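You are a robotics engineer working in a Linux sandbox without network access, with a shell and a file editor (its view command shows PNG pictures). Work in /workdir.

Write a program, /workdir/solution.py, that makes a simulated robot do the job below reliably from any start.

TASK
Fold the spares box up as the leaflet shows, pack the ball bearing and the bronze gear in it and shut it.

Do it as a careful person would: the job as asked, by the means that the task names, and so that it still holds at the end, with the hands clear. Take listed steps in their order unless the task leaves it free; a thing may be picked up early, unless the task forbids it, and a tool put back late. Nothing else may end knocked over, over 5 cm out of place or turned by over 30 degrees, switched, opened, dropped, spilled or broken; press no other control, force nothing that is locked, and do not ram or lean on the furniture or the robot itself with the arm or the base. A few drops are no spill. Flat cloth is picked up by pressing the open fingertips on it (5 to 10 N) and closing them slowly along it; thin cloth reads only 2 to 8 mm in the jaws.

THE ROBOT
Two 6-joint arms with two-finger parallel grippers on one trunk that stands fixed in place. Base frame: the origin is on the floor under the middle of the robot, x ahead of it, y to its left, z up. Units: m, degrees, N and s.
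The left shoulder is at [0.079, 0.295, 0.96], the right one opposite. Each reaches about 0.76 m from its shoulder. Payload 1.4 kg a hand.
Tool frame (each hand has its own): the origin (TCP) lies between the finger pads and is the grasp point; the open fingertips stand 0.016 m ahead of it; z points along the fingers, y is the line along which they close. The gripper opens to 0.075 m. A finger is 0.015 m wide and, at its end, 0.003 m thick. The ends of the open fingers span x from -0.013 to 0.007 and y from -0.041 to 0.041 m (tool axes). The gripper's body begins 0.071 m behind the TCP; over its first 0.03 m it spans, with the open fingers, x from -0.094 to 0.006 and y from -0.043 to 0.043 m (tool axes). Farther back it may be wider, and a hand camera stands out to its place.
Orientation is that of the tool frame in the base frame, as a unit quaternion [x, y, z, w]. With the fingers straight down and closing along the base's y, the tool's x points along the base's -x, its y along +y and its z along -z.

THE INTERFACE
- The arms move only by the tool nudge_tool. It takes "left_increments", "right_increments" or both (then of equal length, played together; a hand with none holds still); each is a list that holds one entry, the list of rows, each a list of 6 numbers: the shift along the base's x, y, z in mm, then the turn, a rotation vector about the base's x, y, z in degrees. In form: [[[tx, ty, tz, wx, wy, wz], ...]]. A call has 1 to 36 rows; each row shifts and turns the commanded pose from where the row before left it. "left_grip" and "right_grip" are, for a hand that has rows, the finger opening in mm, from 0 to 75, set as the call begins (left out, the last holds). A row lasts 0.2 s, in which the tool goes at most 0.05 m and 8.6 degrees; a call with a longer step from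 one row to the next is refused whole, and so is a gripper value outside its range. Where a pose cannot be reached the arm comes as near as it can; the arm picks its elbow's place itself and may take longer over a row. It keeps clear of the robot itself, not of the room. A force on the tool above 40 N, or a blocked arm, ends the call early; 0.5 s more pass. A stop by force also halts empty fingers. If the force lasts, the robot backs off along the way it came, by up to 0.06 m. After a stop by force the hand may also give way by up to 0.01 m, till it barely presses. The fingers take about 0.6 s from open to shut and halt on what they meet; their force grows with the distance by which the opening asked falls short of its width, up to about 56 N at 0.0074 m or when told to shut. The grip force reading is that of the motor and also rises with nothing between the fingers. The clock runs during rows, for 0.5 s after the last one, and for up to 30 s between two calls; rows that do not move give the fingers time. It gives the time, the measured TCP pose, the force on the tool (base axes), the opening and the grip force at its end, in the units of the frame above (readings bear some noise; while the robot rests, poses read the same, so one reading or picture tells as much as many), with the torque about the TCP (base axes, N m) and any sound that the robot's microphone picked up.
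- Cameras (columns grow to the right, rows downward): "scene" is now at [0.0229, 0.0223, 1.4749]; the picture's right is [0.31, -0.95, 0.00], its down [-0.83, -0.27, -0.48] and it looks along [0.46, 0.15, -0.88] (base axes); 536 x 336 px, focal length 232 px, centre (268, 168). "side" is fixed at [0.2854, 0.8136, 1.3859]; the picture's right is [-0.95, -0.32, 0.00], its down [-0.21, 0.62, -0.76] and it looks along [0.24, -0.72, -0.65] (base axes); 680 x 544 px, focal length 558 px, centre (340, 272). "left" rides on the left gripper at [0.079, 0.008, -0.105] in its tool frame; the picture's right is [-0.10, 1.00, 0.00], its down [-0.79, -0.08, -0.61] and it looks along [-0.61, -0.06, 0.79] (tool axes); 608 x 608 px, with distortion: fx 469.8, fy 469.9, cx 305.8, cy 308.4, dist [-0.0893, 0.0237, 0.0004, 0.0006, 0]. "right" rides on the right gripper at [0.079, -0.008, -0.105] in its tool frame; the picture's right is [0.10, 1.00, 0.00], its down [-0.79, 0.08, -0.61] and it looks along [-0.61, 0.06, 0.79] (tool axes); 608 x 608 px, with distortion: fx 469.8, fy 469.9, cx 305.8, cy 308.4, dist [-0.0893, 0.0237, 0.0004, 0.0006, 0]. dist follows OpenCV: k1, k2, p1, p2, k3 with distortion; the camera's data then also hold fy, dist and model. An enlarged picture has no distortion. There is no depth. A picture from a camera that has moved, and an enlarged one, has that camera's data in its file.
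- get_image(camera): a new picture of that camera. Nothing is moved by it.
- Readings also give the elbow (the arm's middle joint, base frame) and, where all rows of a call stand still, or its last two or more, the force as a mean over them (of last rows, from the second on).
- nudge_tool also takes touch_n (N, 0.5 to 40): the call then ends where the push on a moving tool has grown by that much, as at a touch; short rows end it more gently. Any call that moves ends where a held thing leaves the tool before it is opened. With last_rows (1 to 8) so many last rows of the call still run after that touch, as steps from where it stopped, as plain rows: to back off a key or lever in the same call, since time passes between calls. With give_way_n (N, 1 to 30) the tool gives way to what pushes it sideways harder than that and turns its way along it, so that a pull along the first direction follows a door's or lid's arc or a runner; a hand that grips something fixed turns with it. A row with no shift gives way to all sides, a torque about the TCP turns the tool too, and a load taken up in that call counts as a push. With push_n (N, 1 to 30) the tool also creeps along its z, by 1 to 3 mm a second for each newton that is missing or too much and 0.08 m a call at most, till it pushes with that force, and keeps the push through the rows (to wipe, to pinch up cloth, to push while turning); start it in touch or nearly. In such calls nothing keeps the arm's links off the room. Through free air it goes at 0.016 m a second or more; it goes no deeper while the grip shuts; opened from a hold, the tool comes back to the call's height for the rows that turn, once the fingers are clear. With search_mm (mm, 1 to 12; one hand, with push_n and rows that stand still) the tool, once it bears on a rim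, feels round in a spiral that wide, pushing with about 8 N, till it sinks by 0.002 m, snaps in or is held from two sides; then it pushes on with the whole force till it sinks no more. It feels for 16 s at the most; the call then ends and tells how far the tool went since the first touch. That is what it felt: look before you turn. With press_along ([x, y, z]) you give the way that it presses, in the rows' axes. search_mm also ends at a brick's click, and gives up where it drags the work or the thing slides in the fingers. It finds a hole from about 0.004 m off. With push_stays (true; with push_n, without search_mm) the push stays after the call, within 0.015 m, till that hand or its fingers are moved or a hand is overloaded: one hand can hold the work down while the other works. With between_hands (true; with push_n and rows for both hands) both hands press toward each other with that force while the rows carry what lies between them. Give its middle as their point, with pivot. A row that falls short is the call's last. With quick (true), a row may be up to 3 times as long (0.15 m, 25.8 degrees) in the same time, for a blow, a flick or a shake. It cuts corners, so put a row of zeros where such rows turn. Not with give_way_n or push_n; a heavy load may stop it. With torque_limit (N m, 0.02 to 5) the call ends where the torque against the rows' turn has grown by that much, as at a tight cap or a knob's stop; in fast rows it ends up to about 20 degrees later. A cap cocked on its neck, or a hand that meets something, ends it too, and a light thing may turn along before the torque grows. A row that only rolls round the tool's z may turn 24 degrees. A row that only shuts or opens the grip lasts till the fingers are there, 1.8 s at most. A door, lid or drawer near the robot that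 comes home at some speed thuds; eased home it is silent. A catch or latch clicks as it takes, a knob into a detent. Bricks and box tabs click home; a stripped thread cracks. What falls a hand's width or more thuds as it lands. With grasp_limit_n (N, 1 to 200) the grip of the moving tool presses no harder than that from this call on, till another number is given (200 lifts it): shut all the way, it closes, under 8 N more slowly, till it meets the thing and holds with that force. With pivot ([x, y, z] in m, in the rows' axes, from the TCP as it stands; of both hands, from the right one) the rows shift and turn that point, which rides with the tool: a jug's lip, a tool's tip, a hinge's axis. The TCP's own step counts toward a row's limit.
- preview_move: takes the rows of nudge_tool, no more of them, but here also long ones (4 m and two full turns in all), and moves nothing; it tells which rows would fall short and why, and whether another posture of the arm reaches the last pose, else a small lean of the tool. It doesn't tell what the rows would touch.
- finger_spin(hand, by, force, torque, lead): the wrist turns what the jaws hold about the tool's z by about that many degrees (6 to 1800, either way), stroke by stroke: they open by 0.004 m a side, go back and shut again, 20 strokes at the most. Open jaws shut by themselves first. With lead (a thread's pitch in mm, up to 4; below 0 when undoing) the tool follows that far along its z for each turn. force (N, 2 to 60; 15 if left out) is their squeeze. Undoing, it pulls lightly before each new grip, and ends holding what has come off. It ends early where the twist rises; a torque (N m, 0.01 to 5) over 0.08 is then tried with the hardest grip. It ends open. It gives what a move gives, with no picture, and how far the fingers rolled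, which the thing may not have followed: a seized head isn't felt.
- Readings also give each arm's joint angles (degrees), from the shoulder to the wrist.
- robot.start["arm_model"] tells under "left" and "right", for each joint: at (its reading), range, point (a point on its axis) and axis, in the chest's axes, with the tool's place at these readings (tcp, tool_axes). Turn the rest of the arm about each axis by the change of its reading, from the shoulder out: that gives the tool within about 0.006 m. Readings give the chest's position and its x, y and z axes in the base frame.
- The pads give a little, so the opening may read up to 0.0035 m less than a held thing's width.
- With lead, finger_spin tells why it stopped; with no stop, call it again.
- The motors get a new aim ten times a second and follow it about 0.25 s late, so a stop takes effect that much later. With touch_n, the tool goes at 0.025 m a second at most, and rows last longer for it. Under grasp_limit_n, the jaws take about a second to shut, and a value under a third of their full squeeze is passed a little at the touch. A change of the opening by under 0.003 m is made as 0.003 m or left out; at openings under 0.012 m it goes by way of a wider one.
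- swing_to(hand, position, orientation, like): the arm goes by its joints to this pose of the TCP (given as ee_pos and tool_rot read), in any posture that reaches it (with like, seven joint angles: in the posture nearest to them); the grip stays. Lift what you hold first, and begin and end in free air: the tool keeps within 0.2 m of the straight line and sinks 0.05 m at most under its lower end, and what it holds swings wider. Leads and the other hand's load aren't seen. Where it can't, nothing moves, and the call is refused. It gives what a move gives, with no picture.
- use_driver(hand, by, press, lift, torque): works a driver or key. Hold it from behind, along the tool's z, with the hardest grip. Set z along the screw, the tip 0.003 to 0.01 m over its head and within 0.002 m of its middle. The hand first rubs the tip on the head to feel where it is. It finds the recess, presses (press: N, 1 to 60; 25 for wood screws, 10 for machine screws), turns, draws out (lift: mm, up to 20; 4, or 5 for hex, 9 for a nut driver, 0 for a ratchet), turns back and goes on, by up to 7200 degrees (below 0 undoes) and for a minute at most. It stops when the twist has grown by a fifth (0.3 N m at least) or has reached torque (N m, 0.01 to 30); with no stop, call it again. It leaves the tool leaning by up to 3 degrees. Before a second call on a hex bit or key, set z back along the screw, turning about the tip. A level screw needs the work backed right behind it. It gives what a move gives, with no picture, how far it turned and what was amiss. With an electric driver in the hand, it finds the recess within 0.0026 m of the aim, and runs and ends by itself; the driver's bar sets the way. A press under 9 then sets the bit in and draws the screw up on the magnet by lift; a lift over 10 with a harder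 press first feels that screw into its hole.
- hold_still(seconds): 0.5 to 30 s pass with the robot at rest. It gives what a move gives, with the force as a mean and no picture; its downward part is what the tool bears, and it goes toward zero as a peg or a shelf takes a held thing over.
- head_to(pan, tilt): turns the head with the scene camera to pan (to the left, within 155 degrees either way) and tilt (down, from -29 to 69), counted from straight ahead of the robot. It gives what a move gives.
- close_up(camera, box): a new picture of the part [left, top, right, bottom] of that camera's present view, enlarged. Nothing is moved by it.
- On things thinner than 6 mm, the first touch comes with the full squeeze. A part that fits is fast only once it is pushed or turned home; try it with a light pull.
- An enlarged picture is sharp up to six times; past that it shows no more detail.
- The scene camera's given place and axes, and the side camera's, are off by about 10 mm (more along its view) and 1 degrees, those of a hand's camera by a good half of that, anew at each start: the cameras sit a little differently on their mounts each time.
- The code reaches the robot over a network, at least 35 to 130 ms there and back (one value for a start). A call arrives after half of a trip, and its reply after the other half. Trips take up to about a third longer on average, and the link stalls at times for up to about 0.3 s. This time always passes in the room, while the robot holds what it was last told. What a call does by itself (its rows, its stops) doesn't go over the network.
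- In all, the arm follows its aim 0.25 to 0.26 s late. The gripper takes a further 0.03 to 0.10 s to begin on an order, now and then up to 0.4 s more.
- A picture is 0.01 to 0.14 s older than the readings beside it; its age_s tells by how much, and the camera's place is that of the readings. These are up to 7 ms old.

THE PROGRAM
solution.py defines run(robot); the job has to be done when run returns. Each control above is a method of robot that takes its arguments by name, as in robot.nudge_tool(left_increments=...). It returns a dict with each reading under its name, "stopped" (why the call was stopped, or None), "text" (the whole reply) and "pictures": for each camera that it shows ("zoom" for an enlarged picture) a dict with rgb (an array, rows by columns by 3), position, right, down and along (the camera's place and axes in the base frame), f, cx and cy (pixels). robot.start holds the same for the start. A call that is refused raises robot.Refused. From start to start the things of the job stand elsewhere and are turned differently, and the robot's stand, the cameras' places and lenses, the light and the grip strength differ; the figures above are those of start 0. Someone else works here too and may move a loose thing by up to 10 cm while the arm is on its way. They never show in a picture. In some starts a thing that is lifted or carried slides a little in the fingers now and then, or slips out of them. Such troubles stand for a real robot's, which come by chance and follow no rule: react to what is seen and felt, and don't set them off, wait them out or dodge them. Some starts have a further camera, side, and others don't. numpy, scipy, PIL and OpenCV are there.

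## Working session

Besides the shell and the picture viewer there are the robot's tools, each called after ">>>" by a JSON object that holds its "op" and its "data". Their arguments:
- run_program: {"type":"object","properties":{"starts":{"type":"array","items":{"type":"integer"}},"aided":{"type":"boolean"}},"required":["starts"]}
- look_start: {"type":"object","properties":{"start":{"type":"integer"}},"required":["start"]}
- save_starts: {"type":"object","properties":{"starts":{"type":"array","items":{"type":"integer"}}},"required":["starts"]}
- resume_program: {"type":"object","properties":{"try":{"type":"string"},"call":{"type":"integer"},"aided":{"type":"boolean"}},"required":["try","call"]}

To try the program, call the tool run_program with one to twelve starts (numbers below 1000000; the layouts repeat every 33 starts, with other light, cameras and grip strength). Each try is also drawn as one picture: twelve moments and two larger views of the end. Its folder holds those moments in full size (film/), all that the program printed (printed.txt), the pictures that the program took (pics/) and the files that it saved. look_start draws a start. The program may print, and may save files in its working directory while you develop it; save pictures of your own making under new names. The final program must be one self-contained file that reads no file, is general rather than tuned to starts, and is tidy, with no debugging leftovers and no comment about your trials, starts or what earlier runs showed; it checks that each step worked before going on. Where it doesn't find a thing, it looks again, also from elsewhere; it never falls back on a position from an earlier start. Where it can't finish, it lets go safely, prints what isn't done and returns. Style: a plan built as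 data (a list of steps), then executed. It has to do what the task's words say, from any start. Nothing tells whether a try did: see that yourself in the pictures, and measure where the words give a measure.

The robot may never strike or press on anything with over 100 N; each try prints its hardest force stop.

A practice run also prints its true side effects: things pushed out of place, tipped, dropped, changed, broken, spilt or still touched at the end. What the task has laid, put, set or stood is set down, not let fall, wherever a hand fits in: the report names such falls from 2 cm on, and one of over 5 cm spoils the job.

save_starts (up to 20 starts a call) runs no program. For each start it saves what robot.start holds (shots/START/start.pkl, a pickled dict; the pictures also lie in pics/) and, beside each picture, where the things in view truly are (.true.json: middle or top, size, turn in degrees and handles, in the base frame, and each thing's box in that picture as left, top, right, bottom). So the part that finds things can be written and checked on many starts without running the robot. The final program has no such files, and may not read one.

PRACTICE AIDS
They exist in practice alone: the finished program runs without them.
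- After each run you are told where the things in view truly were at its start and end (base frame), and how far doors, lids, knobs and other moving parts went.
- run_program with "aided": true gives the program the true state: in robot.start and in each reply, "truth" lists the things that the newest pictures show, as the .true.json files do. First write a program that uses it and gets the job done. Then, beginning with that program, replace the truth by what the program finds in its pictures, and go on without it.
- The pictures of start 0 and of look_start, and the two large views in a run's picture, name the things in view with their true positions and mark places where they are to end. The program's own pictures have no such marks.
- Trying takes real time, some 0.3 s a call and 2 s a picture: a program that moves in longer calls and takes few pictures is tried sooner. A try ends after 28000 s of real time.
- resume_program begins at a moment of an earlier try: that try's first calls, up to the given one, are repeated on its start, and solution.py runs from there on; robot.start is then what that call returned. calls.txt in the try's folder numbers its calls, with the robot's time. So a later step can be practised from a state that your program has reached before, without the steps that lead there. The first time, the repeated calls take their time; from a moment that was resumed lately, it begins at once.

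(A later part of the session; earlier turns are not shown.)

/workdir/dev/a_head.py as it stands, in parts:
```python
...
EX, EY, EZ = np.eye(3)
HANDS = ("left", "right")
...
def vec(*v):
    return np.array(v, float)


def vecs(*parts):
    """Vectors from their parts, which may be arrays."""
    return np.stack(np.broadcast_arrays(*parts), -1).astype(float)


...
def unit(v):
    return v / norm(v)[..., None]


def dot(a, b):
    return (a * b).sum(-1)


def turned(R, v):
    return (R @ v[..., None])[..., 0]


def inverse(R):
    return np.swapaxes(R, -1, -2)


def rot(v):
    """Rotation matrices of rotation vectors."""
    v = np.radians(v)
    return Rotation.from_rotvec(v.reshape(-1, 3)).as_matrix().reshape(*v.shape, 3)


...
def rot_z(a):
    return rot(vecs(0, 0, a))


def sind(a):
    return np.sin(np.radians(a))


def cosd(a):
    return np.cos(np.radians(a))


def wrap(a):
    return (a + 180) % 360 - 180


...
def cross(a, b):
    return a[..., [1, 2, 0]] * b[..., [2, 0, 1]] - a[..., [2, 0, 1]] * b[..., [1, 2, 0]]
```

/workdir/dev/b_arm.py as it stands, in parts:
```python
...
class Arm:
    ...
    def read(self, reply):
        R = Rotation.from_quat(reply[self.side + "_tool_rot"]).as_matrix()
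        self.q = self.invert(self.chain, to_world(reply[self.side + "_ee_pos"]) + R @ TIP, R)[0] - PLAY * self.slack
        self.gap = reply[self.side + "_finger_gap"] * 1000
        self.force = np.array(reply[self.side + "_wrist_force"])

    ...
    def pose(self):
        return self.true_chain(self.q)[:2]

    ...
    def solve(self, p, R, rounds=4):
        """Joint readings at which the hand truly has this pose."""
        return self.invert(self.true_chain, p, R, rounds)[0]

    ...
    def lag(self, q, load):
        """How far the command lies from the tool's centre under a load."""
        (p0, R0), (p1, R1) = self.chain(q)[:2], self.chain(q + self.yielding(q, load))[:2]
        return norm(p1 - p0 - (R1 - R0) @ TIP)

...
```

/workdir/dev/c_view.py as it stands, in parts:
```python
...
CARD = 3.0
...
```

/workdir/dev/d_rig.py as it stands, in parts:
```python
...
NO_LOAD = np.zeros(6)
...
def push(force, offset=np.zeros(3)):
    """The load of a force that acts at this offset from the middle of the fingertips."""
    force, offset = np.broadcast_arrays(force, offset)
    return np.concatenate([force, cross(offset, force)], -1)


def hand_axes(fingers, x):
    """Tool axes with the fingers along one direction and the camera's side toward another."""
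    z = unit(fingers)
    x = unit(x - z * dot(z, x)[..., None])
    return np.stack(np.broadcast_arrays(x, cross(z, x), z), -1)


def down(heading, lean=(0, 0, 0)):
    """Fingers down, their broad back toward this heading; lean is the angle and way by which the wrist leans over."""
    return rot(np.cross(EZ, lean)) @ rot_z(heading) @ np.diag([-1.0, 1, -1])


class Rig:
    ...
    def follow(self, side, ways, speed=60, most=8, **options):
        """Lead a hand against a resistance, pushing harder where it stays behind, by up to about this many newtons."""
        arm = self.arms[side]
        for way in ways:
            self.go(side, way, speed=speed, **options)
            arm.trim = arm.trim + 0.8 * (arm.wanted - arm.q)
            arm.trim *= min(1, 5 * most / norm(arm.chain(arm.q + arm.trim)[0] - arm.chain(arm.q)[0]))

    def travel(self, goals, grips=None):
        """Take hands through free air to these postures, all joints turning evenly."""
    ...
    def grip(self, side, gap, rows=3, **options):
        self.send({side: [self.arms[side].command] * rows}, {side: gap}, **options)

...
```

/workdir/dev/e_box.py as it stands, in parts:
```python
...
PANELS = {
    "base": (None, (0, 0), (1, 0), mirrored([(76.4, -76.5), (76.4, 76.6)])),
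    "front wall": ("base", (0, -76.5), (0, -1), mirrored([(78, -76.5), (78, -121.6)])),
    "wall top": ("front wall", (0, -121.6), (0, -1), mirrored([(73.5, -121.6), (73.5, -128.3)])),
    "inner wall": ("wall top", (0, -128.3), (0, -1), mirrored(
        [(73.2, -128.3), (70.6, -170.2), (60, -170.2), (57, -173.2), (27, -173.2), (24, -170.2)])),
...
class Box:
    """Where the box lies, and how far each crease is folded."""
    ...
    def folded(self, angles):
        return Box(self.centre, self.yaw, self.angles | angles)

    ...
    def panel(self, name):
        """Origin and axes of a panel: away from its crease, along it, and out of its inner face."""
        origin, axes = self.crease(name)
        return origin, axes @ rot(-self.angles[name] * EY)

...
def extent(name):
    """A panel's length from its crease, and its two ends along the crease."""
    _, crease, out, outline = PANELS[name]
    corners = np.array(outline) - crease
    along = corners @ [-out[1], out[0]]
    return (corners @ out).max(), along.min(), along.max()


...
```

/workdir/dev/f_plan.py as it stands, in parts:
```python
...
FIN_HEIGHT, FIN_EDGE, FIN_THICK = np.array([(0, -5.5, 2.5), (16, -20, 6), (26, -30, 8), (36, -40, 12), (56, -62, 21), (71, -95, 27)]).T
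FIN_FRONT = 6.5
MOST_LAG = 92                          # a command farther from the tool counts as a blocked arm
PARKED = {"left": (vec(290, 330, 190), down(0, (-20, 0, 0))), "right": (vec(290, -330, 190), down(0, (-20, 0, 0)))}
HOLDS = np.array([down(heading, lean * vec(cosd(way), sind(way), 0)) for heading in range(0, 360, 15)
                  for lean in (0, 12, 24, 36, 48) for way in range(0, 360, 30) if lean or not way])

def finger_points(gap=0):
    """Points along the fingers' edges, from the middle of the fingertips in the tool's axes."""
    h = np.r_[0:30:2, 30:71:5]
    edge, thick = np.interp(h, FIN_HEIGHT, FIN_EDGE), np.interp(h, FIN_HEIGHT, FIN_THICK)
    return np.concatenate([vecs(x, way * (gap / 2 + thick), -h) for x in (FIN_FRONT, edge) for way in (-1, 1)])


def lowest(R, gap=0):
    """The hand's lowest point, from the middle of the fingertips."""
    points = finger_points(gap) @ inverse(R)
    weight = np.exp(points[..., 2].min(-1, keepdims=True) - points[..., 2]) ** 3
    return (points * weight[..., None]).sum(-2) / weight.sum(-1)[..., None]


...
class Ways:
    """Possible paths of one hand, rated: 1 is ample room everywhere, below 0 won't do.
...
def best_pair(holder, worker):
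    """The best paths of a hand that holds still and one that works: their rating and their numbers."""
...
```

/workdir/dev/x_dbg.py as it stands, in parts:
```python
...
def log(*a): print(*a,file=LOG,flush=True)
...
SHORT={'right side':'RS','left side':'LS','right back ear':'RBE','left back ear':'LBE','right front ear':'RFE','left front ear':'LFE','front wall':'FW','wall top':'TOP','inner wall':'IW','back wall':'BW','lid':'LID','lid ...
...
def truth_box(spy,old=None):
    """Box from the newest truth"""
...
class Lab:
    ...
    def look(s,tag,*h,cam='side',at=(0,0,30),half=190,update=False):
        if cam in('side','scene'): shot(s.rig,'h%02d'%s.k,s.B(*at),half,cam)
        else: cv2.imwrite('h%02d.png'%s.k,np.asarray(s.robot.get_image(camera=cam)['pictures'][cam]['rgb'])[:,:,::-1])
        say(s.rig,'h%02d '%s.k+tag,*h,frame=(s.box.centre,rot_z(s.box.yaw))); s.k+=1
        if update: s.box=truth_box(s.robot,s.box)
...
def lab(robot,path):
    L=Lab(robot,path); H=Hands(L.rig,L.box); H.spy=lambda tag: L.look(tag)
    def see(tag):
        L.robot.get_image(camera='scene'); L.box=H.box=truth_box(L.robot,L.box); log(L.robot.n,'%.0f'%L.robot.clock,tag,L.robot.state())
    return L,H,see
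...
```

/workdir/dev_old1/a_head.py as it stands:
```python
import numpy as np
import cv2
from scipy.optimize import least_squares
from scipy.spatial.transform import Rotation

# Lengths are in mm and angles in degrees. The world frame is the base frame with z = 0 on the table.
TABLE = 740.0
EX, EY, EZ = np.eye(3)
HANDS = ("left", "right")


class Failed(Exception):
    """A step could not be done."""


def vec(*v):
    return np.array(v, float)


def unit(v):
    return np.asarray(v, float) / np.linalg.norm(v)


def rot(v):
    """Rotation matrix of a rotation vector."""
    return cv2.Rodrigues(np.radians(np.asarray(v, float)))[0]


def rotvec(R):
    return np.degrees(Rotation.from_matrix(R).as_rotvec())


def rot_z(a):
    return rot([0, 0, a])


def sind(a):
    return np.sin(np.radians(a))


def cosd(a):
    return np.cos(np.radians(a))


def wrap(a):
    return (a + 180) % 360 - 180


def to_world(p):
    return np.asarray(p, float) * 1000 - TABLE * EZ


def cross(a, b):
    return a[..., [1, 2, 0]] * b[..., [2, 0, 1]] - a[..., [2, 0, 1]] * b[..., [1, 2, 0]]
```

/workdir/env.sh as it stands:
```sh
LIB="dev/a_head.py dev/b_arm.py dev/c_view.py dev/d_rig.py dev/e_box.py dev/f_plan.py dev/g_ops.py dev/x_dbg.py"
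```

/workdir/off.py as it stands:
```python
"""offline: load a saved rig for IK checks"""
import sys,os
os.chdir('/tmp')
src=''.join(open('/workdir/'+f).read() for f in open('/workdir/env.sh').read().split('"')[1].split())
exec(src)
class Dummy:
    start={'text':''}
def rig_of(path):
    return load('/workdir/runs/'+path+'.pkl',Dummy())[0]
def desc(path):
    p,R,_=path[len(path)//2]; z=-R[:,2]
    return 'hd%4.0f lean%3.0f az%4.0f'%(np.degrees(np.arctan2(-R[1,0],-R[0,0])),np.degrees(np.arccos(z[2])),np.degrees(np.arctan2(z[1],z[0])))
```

```bash
cd /workdir; cp dev/g_ops.py dev_old1/g_ops2.py; cat > dev/g_ops.py <<'E'
# ---------------------------------------------------------------- paths on the card

SPRING = 0.57                          # share of its deepest fold that a crease keeps
MOMENT = 1.4                           # N mm that a crease resists with, per mm of its length
PINCH_ROLLS = (12, 22, 30, 37, 44)
LANDING_ROLL = -2.6                    # one finger on the card, the other on the table


def other(side):
    return HANDS[1 - HANDS.index(side)]


def leaning(R):
    return np.degrees(np.arccos(np.clip(-R[..., 2, 2], -1, 1)))


def grid(*ranges):
    return [a.ravel().astype(float) for a in np.meshgrid(*ranges)]


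def stacked(ways):
    """Waypoints, each given for many paths, as arrays over the paths and their waypoints."""
    count = max(len(way[0]) for way in ways)
    return [np.stack([np.broadcast_to((*way, NO_LOAD)[k], (count, *shape)) for way in ways], 1)
            for k, shape in enumerate([(3,), (3, 3), (6,)])]


def backed(way, by=70, rise=1.0):
    """A waypoint in free air, back along the fingers and upward."""
    p, R = way[:2]
    return p + by * unit(rise * EZ - R[..., 2]), R


def crease_moment(name):
    _, low, high = extent(name)
    return MOMENT * (high - low)


def carried(name):
    """A panel and all that hang on it."""
    return [name] + [panel for child in PANELS if PANELS[child][0] == name for panel in carried(child)]


def pinching(pivot, axes, R, roll, gap, force, share=1.0, lift=0):
    """Waypoints of open jaws whose inner finger presses on the pivot, while the outer one is rolled up round it."""
    R = rot(-roll * axes[:, 1]) @ R
    across = R[..., 1] * np.sign(R[..., 1] @ axes[:, 0])[..., None] * gap / 2
    corner = R[..., 0] * np.where(R[..., 2, :1] > 0, FIN_EDGE[0], FIN_FRONT)
    p = pivot + across + (2.5 * sind(max(roll, 0)) - corner[..., 2:]) * EZ
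    return p, R, push(-force * EZ, corner + across * (1 - 2 * share)) + push(lift * EZ, across) - push(lift * EZ, -across)


def clamping(box, name, r, s, slant, flip):
    """Jaws round a panel, their tips r from its crease and s along it; slant turns the fingers in its plane."""
    origin, axes = box.panel(name)
    R = hand_axes(-vecs(cosd(slant), sind(slant), 0), vecs(-flip * sind(slant), flip * cosd(slant), 0))
    return origin + vecs(r, s, 0) @ axes.T, axes @ R


def pushing(box, name, overlap, s, R, gap, moment, about):
    """Waypoints of fingers that reach so far over a panel's edge and push on its outer face, to fold the crease about."""
    origin, axes = box.panel(name)
    length = 42 if name == "inner wall" else extent(name)[0]
    steep = np.degrees(np.arctan2(axes[2, 0], axes[2, 2])) % 360
    turn = rot(-max(80 - steep, 0) * EY)
    fingers = finger_points(gap, 0.5) @ inverse(R) @ axes
    tip = fingers[:, :, 2] * 0 + (fingers @ turn[:, 0])
    first = fingers[np.arange(len(R)), np.where(INNER(fingers, gap), tip, 999).argmin(1)]
    return None
E
echo
```

```text
(no output)
```

```bash
cd /workdir; python3 - <<'E'
s=open('dev/g_ops.py').read(); s=s[:s.index('def pushing')]
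s+='''def pushing(box, name, overlap, s, R, gap, about):
    """Waypoints at which the (inner) finger reaches so far over a panel's edge and pushes on its outer face to fold
    the crease named by about; and how far off the panel's line it pushes."""
    origin, axes = box.panel(name)
    hinge, ground = box.crease(about)
    length = 42 if name == "inner wall" else extent(name)[0]
    steep = np.radians(max(80 - np.degrees(np.arctan2(axes[2, 0], axes[2, 2])) % 360 + 360 * (axes[2, 0] < 0 < axes[2, 2]), 0))
    v, u = vec(np.cos(steep), 0, np.sin(steep)) @ axes.T, vec(-np.sin(steep), 0, np.cos(steep)) @ axes.T
    points = finger_points(0, 1)
    if gap:
        points[:, 1] = np.minimum(points[:, 1], 0) - gap / 2
    mirror = vecs(1, np.sign(R[..., 1] @ cross(axes[:, 1], EZ) + 1e-9), 1)
    points = points * mirror[:, None] @ inverse(R)
    tip = turned(R, mirror * [0, -gap / 2, 0])

    def depth(overlap):
        over = overlap[..., None] - (points - tip[:, None]) @ v
        depths = np.maximum(over * np.tan(steep), -3 * over) - (points - tip[:, None]) @ u
        return depths.min(1), points[np.arange(len(R)), depths.argmin(1)]

    overlap = np.broadcast_to(overlap, len(R))
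    deep, contact = depth(overlap)
    p = origin + vecs(length, s, -CARD / 2) @ axes.T - overlap[:, None] * v + deep[:, None] * u - tip
    lever = p + contact - hinge
    lever -= axes[:, 1] * (lever @ axes[:, 1])[:, None]
    normal = unit(u + v * ((depth(overlap + 3)[0] - depth(overlap - 3)[0]) / 6)[:, None])
    force = crease_moment(about) * cross(lever, axes[:, 1]) / dot(lever, lever)[:, None]
    return (p, R, push(force, contact)), np.degrees(np.arccos(np.clip(-dot(normal, unit(lever)), -1, 1)))


class Hands:
    def __init__(self, rig, box):
        self.rig, self.box = rig, box
        self.back_x = 680

    def room(self, points):
        x, z = points[..., 0], points[..., 2]
        body = np.hypot(np.maximum(x - 175, 0), np.maximum(z - 145, 0))
        return np.minimum(self.back_x + 0.4 * z - x, body)

    def ways(self, side, ways, gaps, boxes, touched, **options):
        return Ways(self.rig.arms[side], self.room, *stacked(ways), gaps, boxes, touched, **options)

    def park(self, *sides):
        self.rig.travel({side: self.rig.arms[side].solve(*PARKED[side]) for side in sides or HANDS})

    def enter(self, side, way, gap):
        self.rig.travel({side: self.rig.arms[side].solve(*way[:2])}, {side: gap})

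    def alone(self, works):
        """The better hand for a job: rating, hand, path and the path's number."""
        choices = [(ways.score[0], ways.side, ways.path(0), ways.index[0]) for ways in map(works, HANDS) if len(ways.score)]
        return max(choices, key=lambda choice: choice[0], default=(-9,))

    def pair(self, holds, works):
        """The same with the other hand holding; its path comes last."""
        choices = []
        for worker in map(works, HANDS):
            holder = holds(other(worker.side)) if len(worker.score) else None
            if holder and len(holder.score):
                score, i, k = best_pair(holder, worker)
                choices.append((score, worker.side, worker.path(k), worker.index[k], holder.path(i)))
        return max(choices, key=lambda choice: choice[0], default=(-9,))

    # ---- holding the card down

    def holds(self, side, spots, boxes, force=15):
        """Ways to press shut fingers on one of these spots of the base."""
        R = np.tile(HOLDS, (len(spots), 1, 1))
        corner = lowest(R)
        p = np.repeat([self.box.at("base", x, y, CARD) for x, y in spots], len(HOLDS), 0) - corner
        way = p, R, push(-force * EZ, corner)
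        return self.ways(side, [backed(way)] + [way] * len(boxes) + [backed(way)], 0, boxes[:1] + boxes + boxes[-1:], (),
                         merit=1.2 - leaning(R) / 80)

    def press(self, side, path):
        p, R, load = path[1]
        self.enter(side, path[0], 0)
        self.rig.go(side, (p + 5 * EZ, R), within=2)
        self.rig.go(side, (p, R), (p, R, load), speed=14)

    def lift(self, side, path):
        p, R = self.rig.arms[side].pose()
        self.rig.go(side, (p, path[-1][1]), (p + 8 * EZ, path[-1][1]), path[-1])
        self.park(side)

    # ---- picking a flat panel off the table

    def pinch_frames(self, name):
        crease = "wall top" if name == "inner wall" else name
        length = 48.6 if name == "inner wall" else extent(name)[0]
        origin, axes = self.box.crease(crease)
        s, heading, lean = grid((0,) if name == "inner wall" else (0, 22, -22), (90, -90), np.arange(-24, 25, 6))
        pivots = origin + vecs(length - 69, s + self.middle(name), CARD / 2) @ axes.T
        return axes, pivots, axes @ rot(vecs(lean, 0, 0)) @ rot_z(heading) @ down(0), 1.2 - np.abs(lean) / 60 - np.abs(s) / 200

    @staticmethod
    def middle(name):
        return 13 * PANELS[name][2][0] * ("wing" in name)

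    def pinches(self, side, name, top):
        axes, pivots, level, merit = self.pinch_frames(name)
        ways = [pinching(pivots, axes, level, *stage) for stage in ((0, 75, 19), (top / 2, 62, 17), (top, 54, 20 - top / 5.5))]
        boxes = [self.box.folded({name: angle}) for angle in (self.box.angles[name], 0, 0.7 * top, 1.3 * top, 60)]
        return self.ways(side, [backed(ways[0])] + ways + [backed(ways[0], 80)], (75, 75, 62, 54, 70), boxes, carried(name), merit=merit, keep=1)

    def pinch(self, name, strokes, top=44):
        """One finger holds the card down inside the crease, the other lifts the panel by its edge, stroke by stroke."""
        score, side, path, i = self.alone(lambda side: self.pinches(side, name, top))
        log('pinch', name, side, '%.2f' % score, desc(path[1:2]))
        rig, arm = self.rig, self.rig.arms[side]
        axes, pivots, levels, _ = self.pinch_frames(name)
        pivot, level = pivots[i], levels[i]

        def at(roll, gap, share=1.0, lift=0, force=21, rise=0):
            p, R, load = pinching(pivot, axes, level, roll, gap, 10, share, lift)
            force = min(force, 10 * MOST_LAG / arm.lag(arm.solve(p, R), load))
            p, R, load = pinching(pivot + rise * EZ, axes, level, roll, gap, force, share, lift)
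            return p, R, load + push(-lift / 2 * axes[:, 0])

        def go(*stages, **options):
            nonlocal pivot
            rig.go(side, *[at(*stage) for stage in stages], **options)
            p, R = arm.pose()
            finger = p - R[:, 1] * np.sign(R[:, 1] @ axes[:, 0]) * arm.gap / 2
            pivot = pivot + axes[:, 0] * ((finger - pivot) @ axes[:, 0])
            trace.append('%.0f:g%.0f S%.0f' % (stages[-1][0], arm.gap, rig.reply[side + '_grip_force']))

        def st():
            rig.robot.get_image(camera=side); b = truth_box(rig.robot, self.box); p, R = arm.pose(); y = R[:, 1] * np.sign(R[:, 1] @ axes[:, 0])
            trace.append('th%.0f a%.0f' % (b.angles[name] + b.angles['wall top'] * (name == 'inner wall'), (b.crease(name)[0] - p + y * arm.gap / 2) @ axes[:, 0]))

        def let_go(roll):
            while arm.gap < 58:
                go((roll, arm.gap + 14), grip=arm.gap + 14)
            go((roll / 2, 74), (LANDING_ROLL, 74, 0.8), grip=74)
        trace = []
        self.enter(side, path[0], 75)
        rig.go(side, at(LANDING_ROLL, 75, force=0, rise=5), within=1.5, grasp_limit_n=200)
        rig.go(side, at(LANDING_ROLL, 75, force=0), at(LANDING_ROLL, 75, 0.75), speed=12)
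        go((LANDING_ROLL, 65, 0.8), grip=63, rest=2)
        for k, roll in enumerate(roll for roll in PINCH_ROLLS if roll <= top):
            go((roll, arm.gap - 2, 1, 4), grip=63 - 3.1 * k, speed=40)
        st(); let_go(roll); st()
        for _ in range(strokes - 1):
            go((LANDING_ROLL, arm.gap - 12, 0.8), grip=22, rest=3, grasp_limit_n=13)
            roll = LANDING_ROLL
            for roll in np.linspace(0, top, 4)[1:] if arm.gap > 30 else [roll]:
                go((roll, arm.gap - 3, 1, 3), grip=22, speed=40)
                if arm.gap < 26:
                    break
            risen = arm.gap < 26
            st(); let_go(roll); st()
            if risen:
                break
        rig.go(side, at(LANDING_ROLL, 74, force=0), at(LANDING_ROLL, 74, force=0, rise=10), path[-1])
        self.park(side)
        log('   ', '|'.join(trace))

    # ---- folding a panel that the jaws hold

    def twists(self, side, name, top):
        """Ways to grip a panel, fold it to this angle and bring it back to where it will rest."""
        ear = "ear" in name
        if ear:
            r, s, flip, slant = grid((30,), (0,), (1, -1), np.r_[50:131:10, -130:-49:10])
        else:
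            r, s, flip, slant = grid((extent(name)[0] * 0.45,), self.middle(name) + vec(0, 22, -22), (1, -1), np.arange(-40, 41, 8))
        angles = np.linspace(self.box.angles[name] if ear else 90, top, 7 if ear else 4)
        boxes = [self.box.folded({name: angle}) for angle in (*angles, (top + SPRING * top) / 2, SPRING * top)]
        ways = [clamping(box, name, r, s, slant, flip) for box in boxes]
        load = np.r_[0, 0, 0 if ear else -6, -crease_moment(name) * boxes[0].crease(name)[1][:, 1]]
        ways = [backed(ways[0]), ways[0]] + [(*way, load) for way in ways[1:-1]] + [ways[-1], backed(ways[-1])]
        return self.ways(side, ways, [40] + [3] * len(boxes) + [30], [self.box] + boxes + boxes[-1:], carried(name),
                         merit=1.25 - np.abs(s - self.middle(name)) / 200 - np.abs(np.abs(slant) - 90 * ear) / 120)

    def twist(self, name, top, spots=None):
        works = lambda side: self.twists(side, name, top)
        choice = self.pair(lambda side: self.holds(side, spots, [self.box], 12), works) if spots else self.alone(works)
        score, side, path = choice[:3]
        log('twist', name, side, '%.2f' % score, desc(path[1:2]), desc(choice[4]) if spots else '')
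        rig = self.rig
        if spots:
            self.press(other(side), choice[4])
        self.enter(side, path[0], 30 if spots else 65)
        rig.go(side, path[1], within=1.5)
        rig.grip(side, 0, grasp_limit_n=200)
        rig.go(side, *path[2:-3], speed=40)
        self.spy('top')
        rig.go(side, *path[-3:-1], speed=60)
        rig.grip(side, 30)
        rig.go(side, path[-1])
        self.park(side)
        if spots:
            self.lift(other(side), choice[4])

    def carries(self, side, name, centre, yaw):
        """Ways to grip a standing wall and slide the box by it to another place."""
        r, s, flip, slant = grid((extent(name)[0] * 0.45,), (0, 25, -25), (1, -1), np.arange(-32, 33, 8))
        boxes = [Box(self.box.centre[:2] + t * (centre - self.box.centre[:2]), self.box.yaw + t * wrap(yaw - self.box.yaw),
                     self.box.angles) for t in np.linspace(0, 1, 4)]
        ways = [clamping(box, name, r, s, slant, flip) for box in boxes]
        ways = [backed(ways[0]), ways[0]] + [(*way, push(-2 * EZ)) for way in ways[1:]] + [backed(ways[-1])]
        return self.ways(side, ways, [40] + [3] * len(boxes) + [30], boxes[:1] + boxes + boxes[-1:], carried(name),
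                         merit=1.25 - np.abs(s) / 200 - np.abs(slant) / 120, keep=1)

    def carry(self, names, centre, yaw):
        score, side, path, _ = max((self.alone(lambda side: self.carries(side, name, vec(*centre), yaw)) for name in names),
                                   key=lambda choice: choice[0])
        log('carry', side, '%.2f' % score)
        self.enter(side, path[0], 40)
        self.rig.go(side, path[1], within=1.5)
        self.rig.grip(side, 0, grasp_limit_n=200)
        self.rig.go(side, *path[2:-1], speed=70)
        self.rig.grip(side, 30)
        self.rig.go(side, path[-1])
        self.park(side)
'''
open('dev/g_ops.py','w').write(s)
s=open('dev/f_plan.py').read()
s=s.replace("def finger_points(gap=0):","def finger_points(gap=0, step=2):").replace("np.r_[0:30:2, 30:71:5]","np.r_[0:30:step, 30:71:5]")
open('dev/f_plan.py','w').write(s)
E
cat > an25.py <<'E'
exec(open('/workdir/off.py').read())
import time
rig=rig_of('017_start6/drag')
def f(c): return '%s%5.2f'%(c[1][0],c[0]) if len(c)>1 else '   -  '
for cx,cy,yaw in ((409,123,-19),(420,0,0),(420,0,20),(420,0,45),(420,80,30),(420,80,50),(420,-60,35),(370,0,45),(480,0,40),(420,0,-40),(420,80,-40)):
    t=time.time(); o=[]
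    for name in('right side','left side'):
        H=Hands(rig,Box((cx,cy),yaw,{'right side':0 if name[0]=='r' else 85}))
        o+=[name[0].upper()+'S',f(H.alone(lambda h:H.pinches(h,name,44)))]
        H.box.angles[name]=55; o+=[f(H.alone(lambda h:H.twists(h,name,top))) for top in(135,148)]
    for name in('inner wall','lid flap','right lid wing','left lid wing'):
        H=Hands(rig,Box((cx,cy),yaw,{'right side':85,'left side':85}|{k:85 for k in PANELS if 'ear' in k}))
        o+=[SHORT[name],f(H.alone(lambda h:H.pinches(h,name,44)))]
        if name!='inner wall': H.box.angles[name]=55; o+=[f(H.alone(lambda h:H.twists(h,name,top))) for top in(150,)]
    print(cx,cy,yaw,*o,'%.1fs'%(time.time()-t))
E
python3 an25.py
```

```text
409 123 -19 RS l 1.19 r 0.93 r 0.99 LS r 0.45 r 1.00 r-0.37 IW l-0.68 FLAP l 1.17 l 0.59 RW l 1.02 l 0.57 LW    -      -   0.6s
420 0 0 RS l 0.80 l 0.80 r 0.92 LS    -   l 0.92    -   IW r-0.83 FLAP l 1.12 l 0.32 RW l 1.22 l 0.99 LW l-0.00    -   0.7s
420 0 20 RS l 0.93 l 1.07 l 1.08 LS l 0.90 l 1.07 l-0.33 IW r-0.78 FLAP l 1.02 l-0.20 RW l 1.22 l 0.58 LW l 1.01 l 0.57 0.6s
420 0 45 RS l 1.11 l 1.14 l 1.10 LS l 1.12 l 1.21 l-0.33 IW r-0.74 FLAP l-0.55 r-0.71 RW l 0.59 l-0.20 LW l-0.07 l 0.01 0.7s
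420 80 30 RS l 1.12 l 1.14 l 1.13 LS l 1.01 l 1.14 l-0.32 IW r-0.76 FLAP l 1.15 l-0.19 RW l 1.22 l 0.37 LW l 1.14 l 0.53 0.7s
420 80 50 RS l 1.12 l 1.21 l 1.10 LS l 1.22 l 1.21 l 0.22 IW r-0.78 FLAP l-0.22 r-0.74 RW l 0.02 l-0.72 LW l-0.14 l-0.02 0.6s
420 -60 35 RS l 0.91 l 1.07 l 1.02 LS l 0.91 l 1.14 l-0.34 IW r-0.76 FLAP r-0.04 r-0.08 RW l 1.22 l 0.55 LW l 0.55 l 0.20 0.6s
370 0 45 RS l 1.12 l 1.21 l 1.12 LS l 1.12 l 1.21 l 0.30 IW r-0.73 FLAP l-0.49 r-0.75 RW r-0.52 l-0.73 LW l-0.48 l-0.68 0.7s
480 0 40 RS l 0.91 l 1.07 l 1.02 LS l 0.91 l 1.07 l-0.33 IW r-0.78 FLAP r 0.80 r 0.63 RW l 1.22 l 0.69 LW l 1.22 l 1.02 0.6s
420 0 -40 RS r 1.01 r 1.13 r 1.14 LS r 1.01 r 1.14 r-0.36 IW l-0.68 FLAP l 0.91 l 0.61 RW    -      -   LW    -      -   0.6s
420 80 -40 RS r 0.91 r 1.07 r 1.07 LS r 0.91 r 1.07 r-0.37 IW l-0.67 FLAP l 0.91 l 0.67 RW l 0.09 l-0.50 LW    -      -   0.7s
```

```bash
cd /workdir; python3 - <<'E'
s=open('dev/g_ops.py').read()
s=s.replace("(75, 75, 62, 54, 70), boxes, carried(name), merit=merit, keep=1)","(75, 75, 62, 54, 70), boxes,\n                         carried(name) + FRONT_EARS * (name == \"inner wall\"), merit=merit, keep=1)")
s=s.replace("LANDING_ROLL = -2.6","FRONT_EARS = [\"left front ear\", \"right front ear\"]\nLANDING_ROLL = -2.6")
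s=s.replace("grid((extent(name)[0] * 0.45,), self.middle","grid(extent(name)[0] * vec(0.45, 0.6), self.middle")
s+='''
    # ---- pushing panels over

    def front_rolls(self, side):
        """Ways to push the front wall up, roll the inner wall over the ears and shut the jaws on both."""
        start, bent = self.box.angles["front wall"], self.box.angles["wall top"] + self.box.angles["inner wall"]
        s, heading, slant, outward = grid((0, 10, -10), (90, -90), np.arange(-24, 25, 6), (22, 30, 38))
        axes = self.box.crease("front wall")[1]
        ways, boxes, gaps, merit = [], [], [], [1.25 - np.abs(slant) / 70 - np.abs(s) / 100]
        stages = [(start + t * (90 - start), bent + 7 * (t > 0), 0, 9 + 5 * t, 0, 15 + (1 - t) * (outward - 15), "front wall")
                  for t in (0, 0.2, 0.45, 0.7, 1)]
        stages += [(91, max(58, bent + 15), 3, 14, 20, 15, "wall top"), (91, 90, 6, 15, 40, 15, "wall top"),
                   (90, 92, 30, 15, 38, 12, "inner wall"), (90, 90, 55, 14, 29, 8, "inner wall"),
                   (90, 90, 72, 14, 19, 4, "inner wall"), (90, 90, 90, 14, 9.7, 0, "inner wall")]
        for wall, top, inner, overlap, gap, lean, about in stages:
            box = self.box.folded({"front wall": wall, "wall top": top, "inner wall": inner})
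            R = axes @ rot(vecs(0, lean, 0)) @ rot(vecs(slant, 0, 0)) @ rot_z(heading) @ down(0)
            way, wedge = pushing(box, "inner wall", overlap, s, R, gap, about)
            ways.append(way if 0 < len(ways) and inner < 40 else way[:2])
            boxes.append(box)
            gaps.append(gap)
            merit += [(wedge - 30) / 10] if len(ways) == 1 else []
            merit.append((way[0][:, 2] + lowest(R, gap)[:, 2]) / 2)
        before = ways[0][0] + 12 * axes[:, 0], ways[0][1]
        return self.ways(side, [backed(before), before] + ways + [backed(ways[-1])], [0, 0] + gaps + [34], boxes[:1] * 2 + boxes + boxes[-1:],
                         carried("front wall") + FRONT_EARS, merit=np.min(merit, 0)), gaps

    def roll_front(self):
        spots = [(x, y) for x in (0, 30, -30) for y in (30, 50)]
        score, side, path, _, hold = self.pair(lambda side: self.holds(side, spots, [self.box]), lambda side: self.front_rolls(side)[0])
        log('roll', side, '%.2f' % score, desc(path[1:2]), desc(hold))
        rig, arm, gaps = self.rig, self.rig.arms[side], self.front_rolls(side)[1]
        self.press(other(side), hold)
        self.enter(side, path[0], 0)
        rig.go(side, path[1], within=1.5, grasp_limit_n=200)
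        for way, gap in zip(path[2:-1], gaps[:-1] + [0]):
            rig.follow(side, [way], grip=gap)
            self.spy('g%d' % gap, side)
        arm.trim = np.zeros(6)
        rig.grip(side, 34)
        rig.go(side, path[-1])
        self.park(side)
        self.lift(other(side), hold)

    def lid_lifts(self, side):
        """Ways to raise the lid off the table by its upright flap."""
        r, s, flip, slant = grid((17,), (0, 22, -22), (1, -1), np.arange(-32, 33, 8))
        flap = self.box.angles["lid flap"]
        boxes = [self.box.folded({"back wall": wall, "lid flap": flap - bend}) for wall, bend in ((0, 0), (16, 6), (32, 12), (48, 18), (24, 0))]
        ways = [clamping(box, "lid flap", r, s, slant, flip) for box in boxes]
        return self.ways(side, [backed(ways[0])] + ways + [backed(ways[-1])], [40] + [3] * len(boxes) + [30], boxes[:1] + boxes + boxes[-1:],
                         ["lid flap"], merit=1.25 - np.abs(s) / 200 - np.abs(slant) / 120)

    def lift_lid(self):
        spots = [(x, y) for x in (0, 30, -30) for y in (-10, -30)]
        score, side, path, _, hold = self.pair(lambda side: self.holds(side, spots, [self.box]), self.lid_lifts)
        log('lift lid', side, '%.2f' % score, desc(path[1:2]), desc(hold))
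        rig = self.rig
        self.press(other(side), hold)
        self.enter(side, path[0], 40)
        rig.go(side, path[1], within=1.5)
        rig.grip(side, 0, grasp_limit_n=200)
        rig.go(side, *path[2:-2], speed=70)
        self.spy('top')
        rig.go(side, path[-2], speed=90)
        rig.grip(side, 30)
        rig.go(side, path[-1])
        self.park(side)
        self.lift(other(side), hold)

    def lid_sweeps(self, side, stages, slack):
        """Ways to push the lid through these angles of the back wall and the lid, and to leave it at the slack ones."""
        R, s = np.tile(HOLDS, (3, 1, 1)), np.repeat([0, 35, -35], len(HOLDS))
        boxes = [self.box.folded({"back wall": wall, "lid": lid}) for wall, lid in stages + slack]
        pushes = [pushing(box, "lid", 18, s, R, 0, "lid" if box.angles["lid"] > 12 else "back wall") for box in boxes]
        ways = [way for way, _ in pushes]
        before, after = [(ways[k][0] - 14 * boxes[k].panel("lid")[1][:, 2] * [1, 1, k == -1 and slack[-1][1] > 45], R) for k in (0, -1)]
        merit = np.min([(pushes[0][1] - 36) / 10, 1.25 - np.abs(s) / 150], 0)
        return self.ways(side, [backed(before), before] + ways + [after, backed(after)], 0, boxes[:1] * 2 + boxes + boxes[-1:] * 2,
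                         ["lid", "lid flap"], merit=merit)

    def sweep_lid(self, stages, slack):
        spots = [(x, y) for x in (0, 30, -30) for y in (-25, -45)]
        score, side, path, _, hold = self.pair(lambda side: self.holds(side, spots, [self.box]), lambda side: self.lid_sweeps(side, stages, slack))
        log('sweep lid', side, '%.2f' % score, desc(path[1:2]), desc(hold))
        rig = self.rig
        self.press(other(side), hold)
        self.enter(side, path[0], 0)
        rig.go(side, path[1], within=1.5)
        rig.go(side, *path[2:2 + len(stages)], speed=70)
        self.spy('top')
        rig.go(side, *path[2 + len(stages):], speed=90)
        self.park(side)
        self.lift(other(side), hold)
'''
open('dev/g_ops.py','w').write(s)
s=open('dev/x_dbg.py').read()
s=s.replace("H.spy=lambda tag: L.look(tag)","H.spy=lambda tag,*h: L.look(tag,*h)")
open('dev/x_dbg.py','w').write(s)
E
cat > an25.py <<'E'
exec(open('/workdir/off.py').read())
import time
rig=rig_of('017_start6/drag')
def f(c): return '%s%5.2f'%(c[1][0],c[0]) if len(c)>1 else '   -  '
def rate(cx,cy,yaw):
    o=[]; H=Hands(rig,Box((cx,cy),yaw)); A=H.box.angles
    hold=lambda spots:(lambda h:H.holds(h,spots,[H.box]))
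    for name,top in(('right side',146),('left side',140)):
        o+=[name[0].upper()+'S',f(H.alone(lambda h:H.pinches(h,name,44)))]
        A[name]=55; o+=[f(H.alone(lambda h:H.twists(h,name,top)))]; A[name]=82
    o+=['E']
    for name in [k for k in PANELS if 'ear' in k]:
        sx=-np.sign(PANELS[name][1][0]); sy=-np.sign(PANELS[name][1][1])
        o+=[f(H.pair(hold([(sx*x,sy*y) for x,y in((0,45),(40,45),(40,0),(0,100))]),lambda h:H.twists(h,name,142)))]; A[name]=81
    o+=['IW',f(H.alone(lambda h:H.pinches(h,'inner wall',30)))]; A['wall top']=24
    o+=[f(H.pair(hold([(x,y) for x in(0,30,-30) for y in(30,50)]),lambda h:H.front_rolls(h)[0]))]
    A.update({k:90 for k in PANELS if 'front' in k or 'side' in k or k in('wall top','inner wall')})
    for name in('right lid wing','left lid wing','lid flap'):
        o+=[SHORT[name],f(H.alone(lambda h:H.pinches(h,name,37)))]
        A[name]=55; o+=[f(H.alone(lambda h:H.twists(h,name,150)))]; A[name]=86
    o+=['BW',f(H.pair(hold([(x,y) for x in(0,30,-30) for y in(-10,-30)]),H.lid_lifts))]
    o+=[f(H.pair(hold([(x,y) for x in(0,30,-30) for y in(-25,-45)]),lambda h:H.lid_sweeps(h,[(24,0),(45,4),(68,6),(92,8)],[(70,0),(50,0)])))]
    o+=[f(H.alone(lambda h:H.lid_sweeps(h,[(52,0),(72,6),(90,10),(90,35),(90,60),(90,90)],[(90,90)])))]
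    return o
if __name__=='__main__':
  for st in ((420,0,20),(420,60,20),(420,60,35),(420,-40,30),(480,0,40),(380,60,25),(420,0,-30),(420,-60,-20)):
    t=time.time(); print(*st,*rate(*st),'%.1fs'%(time.time()-t))
E
python3 an25.py
```

```text
420 0 20 RS l 0.93 l 1.07 LS l 0.90 l 1.06 E    -   l 0.21 r 0.85 r-0.59 IW r 1.05 r 0.62 RW l 1.22 l 0.69 LW l 1.22 l-0.67 FLAP l 1.12 l-0.07 BW l 0.95 l 1.22 l 1.28 10.4s
420 60 20 RS l 1.01 l 1.14 LS l 0.90 l 1.00 E    -   l 0.75 r 0.61 r-1.11 IW r 1.01 r 0.84 RW l 1.22 l 0.49 LW l 1.22 l-0.53 FLAP l 1.11 l 0.14 BW l 1.07 l 1.07 l 1.28 10.8s
420 60 35 RS l 1.12 l 1.14 LS l 1.01 l 1.14 E    -   l 0.14 r 0.63 r-0.32 IW r 1.01 r 0.30 RW l 1.22 l 0.37 LW l 1.01 l-0.27 FLAP l-0.07 l-0.73 BW l 0.21 l 1.07 l 1.28 10.3s
420 -40 30 RS l 0.91 l 1.07 LS l 0.91 l 1.07 E    -   l-0.04 r 0.68 r-0.39 IW r 1.05 r 0.24 RW l 1.22 l 0.64 LW l 1.12 l-0.24 FLAP l 0.75 r-0.14 BW l-0.18 l 1.22 l 1.28 12.0s
480 0 40 RS l 0.91 l 1.07 LS l 0.91 l 1.07 E    -   l-0.21 r 0.58 r-0.15 IW r 0.72    -   RW l 1.22 l 0.92 LW l 1.22 l-0.28 FLAP l 0.89 r 0.59 BW l 0.11 l 1.07 l 1.28 10.2s
380 60 25 RS l 1.12 l 1.21 LS l 1.01 l 1.14 E    -   l 0.57 r 0.79 r-0.85 IW r 1.03 r 0.74 RW l 1.22 l-0.14 LW l 0.85 l-0.27 FLAP l-0.08 l-0.74 BW l 0.27 l 1.22 l 1.28 10.5s
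420 0 -30 RS r 1.01 r 1.07 LS r 0.91 r 1.07 E r-0.00    -   l-0.40 l 0.93 IW l 1.01 r 1.07 RW    -      -   LW    -      -   FLAP l 1.01 l 0.76 BW l 1.14 l 1.22 l 1.28 7.9s
420 -60 -20 RS r 1.01 r 1.07 LS r 0.80 r 1.00 E r 0.58    -   l-1.05 l 0.58 IW r 1.01 r 1.07 RW    -      -   LW    -      -   FLAP l 1.11 l 0.70 BW l 1.14 l 1.22 l 1.28 9.2s
```

```bash
cd /workdir; ls; cat env.sh mk.sh off.py; wc -l dev/*.py
```

```text
L
M
__pycache__
an1.py
an10.py
an11.py
an12.py
an13.py
an14.py
an15.py
an16.py
an17.py
an18.py
an2.py
an20.py
an21.py
an22.py
an23.py
an24.py
an25.py
an3.py
an4.py
an5.py
an6.py
an7.py
an8.py
an9.py
calib.pkl
dev
dev_old1
env.sh
mk.sh
mont.py
off.py
pics
plot.py
runs
shots
solution.py
spheres.pkl
start0
top.py
LIB="dev/a_head.py dev/b_arm.py dev/c_view.py dev/d_rig.py dev/e_box.py dev/f_plan.py dev/g_ops.py dev/x_dbg.py"
#!/bin/bash
cd /workdir; cat "$@" > solution.py; python3 -m py_compile solution.py
"""offline: load a saved rig for IK checks"""
import sys,os
os.chdir('/tmp')
src=''.join(open('/workdir/'+f).read() for f in open('/workdir/env.sh').read().split('"')[1].split())
exec(src)
class Dummy:
    start={'text':''}
def rig_of(path):
    return load('/workdir/runs/'+path+'.pkl',Dummy())[0]
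def desc(path):
    p,R,_=path[len(path)//2]; z=-R[:,2]
    return 'hd%4.0f lean%3.0f az%4.0f'%(np.degrees(np.arctan2(-R[1,0],-R[0,0])),np.degrees(np.arccos(z[2])),np.degrees(np.arctan2(z[1],z[0])))
    78 dev/a_head.py
   211 dev/b_arm.py
    71 dev/base.py
   126 dev/c_view.py
   165 dev/d_rig.py
    17 dev/e1.py
    11 dev/e2.py
    16 dev/e3.py
    19 dev/e4.py
    12 dev/e5.py
    15 dev/e6.py
    22 dev/e7.py
    95 dev/e_box.py
    16 dev/f1.py
    17 dev/f2.py
    27 dev/f3.py
    20 dev/f4.py
    24 dev/f5.py
    40 dev/f6.py
    14 dev/f7.py
    28 dev/f8.py
   109 dev/f_plan.py
    27 dev/g1.py
    12 dev/g2.py
    25 dev/g3.py
    26 dev/g4.py
    13 dev/g5.py
   372 dev/g_ops.py
    62 dev/h1.py
    55 dev/h2.py
    57 dev/vis0.py
   122 dev/x_dbg.py
  1924 total
```

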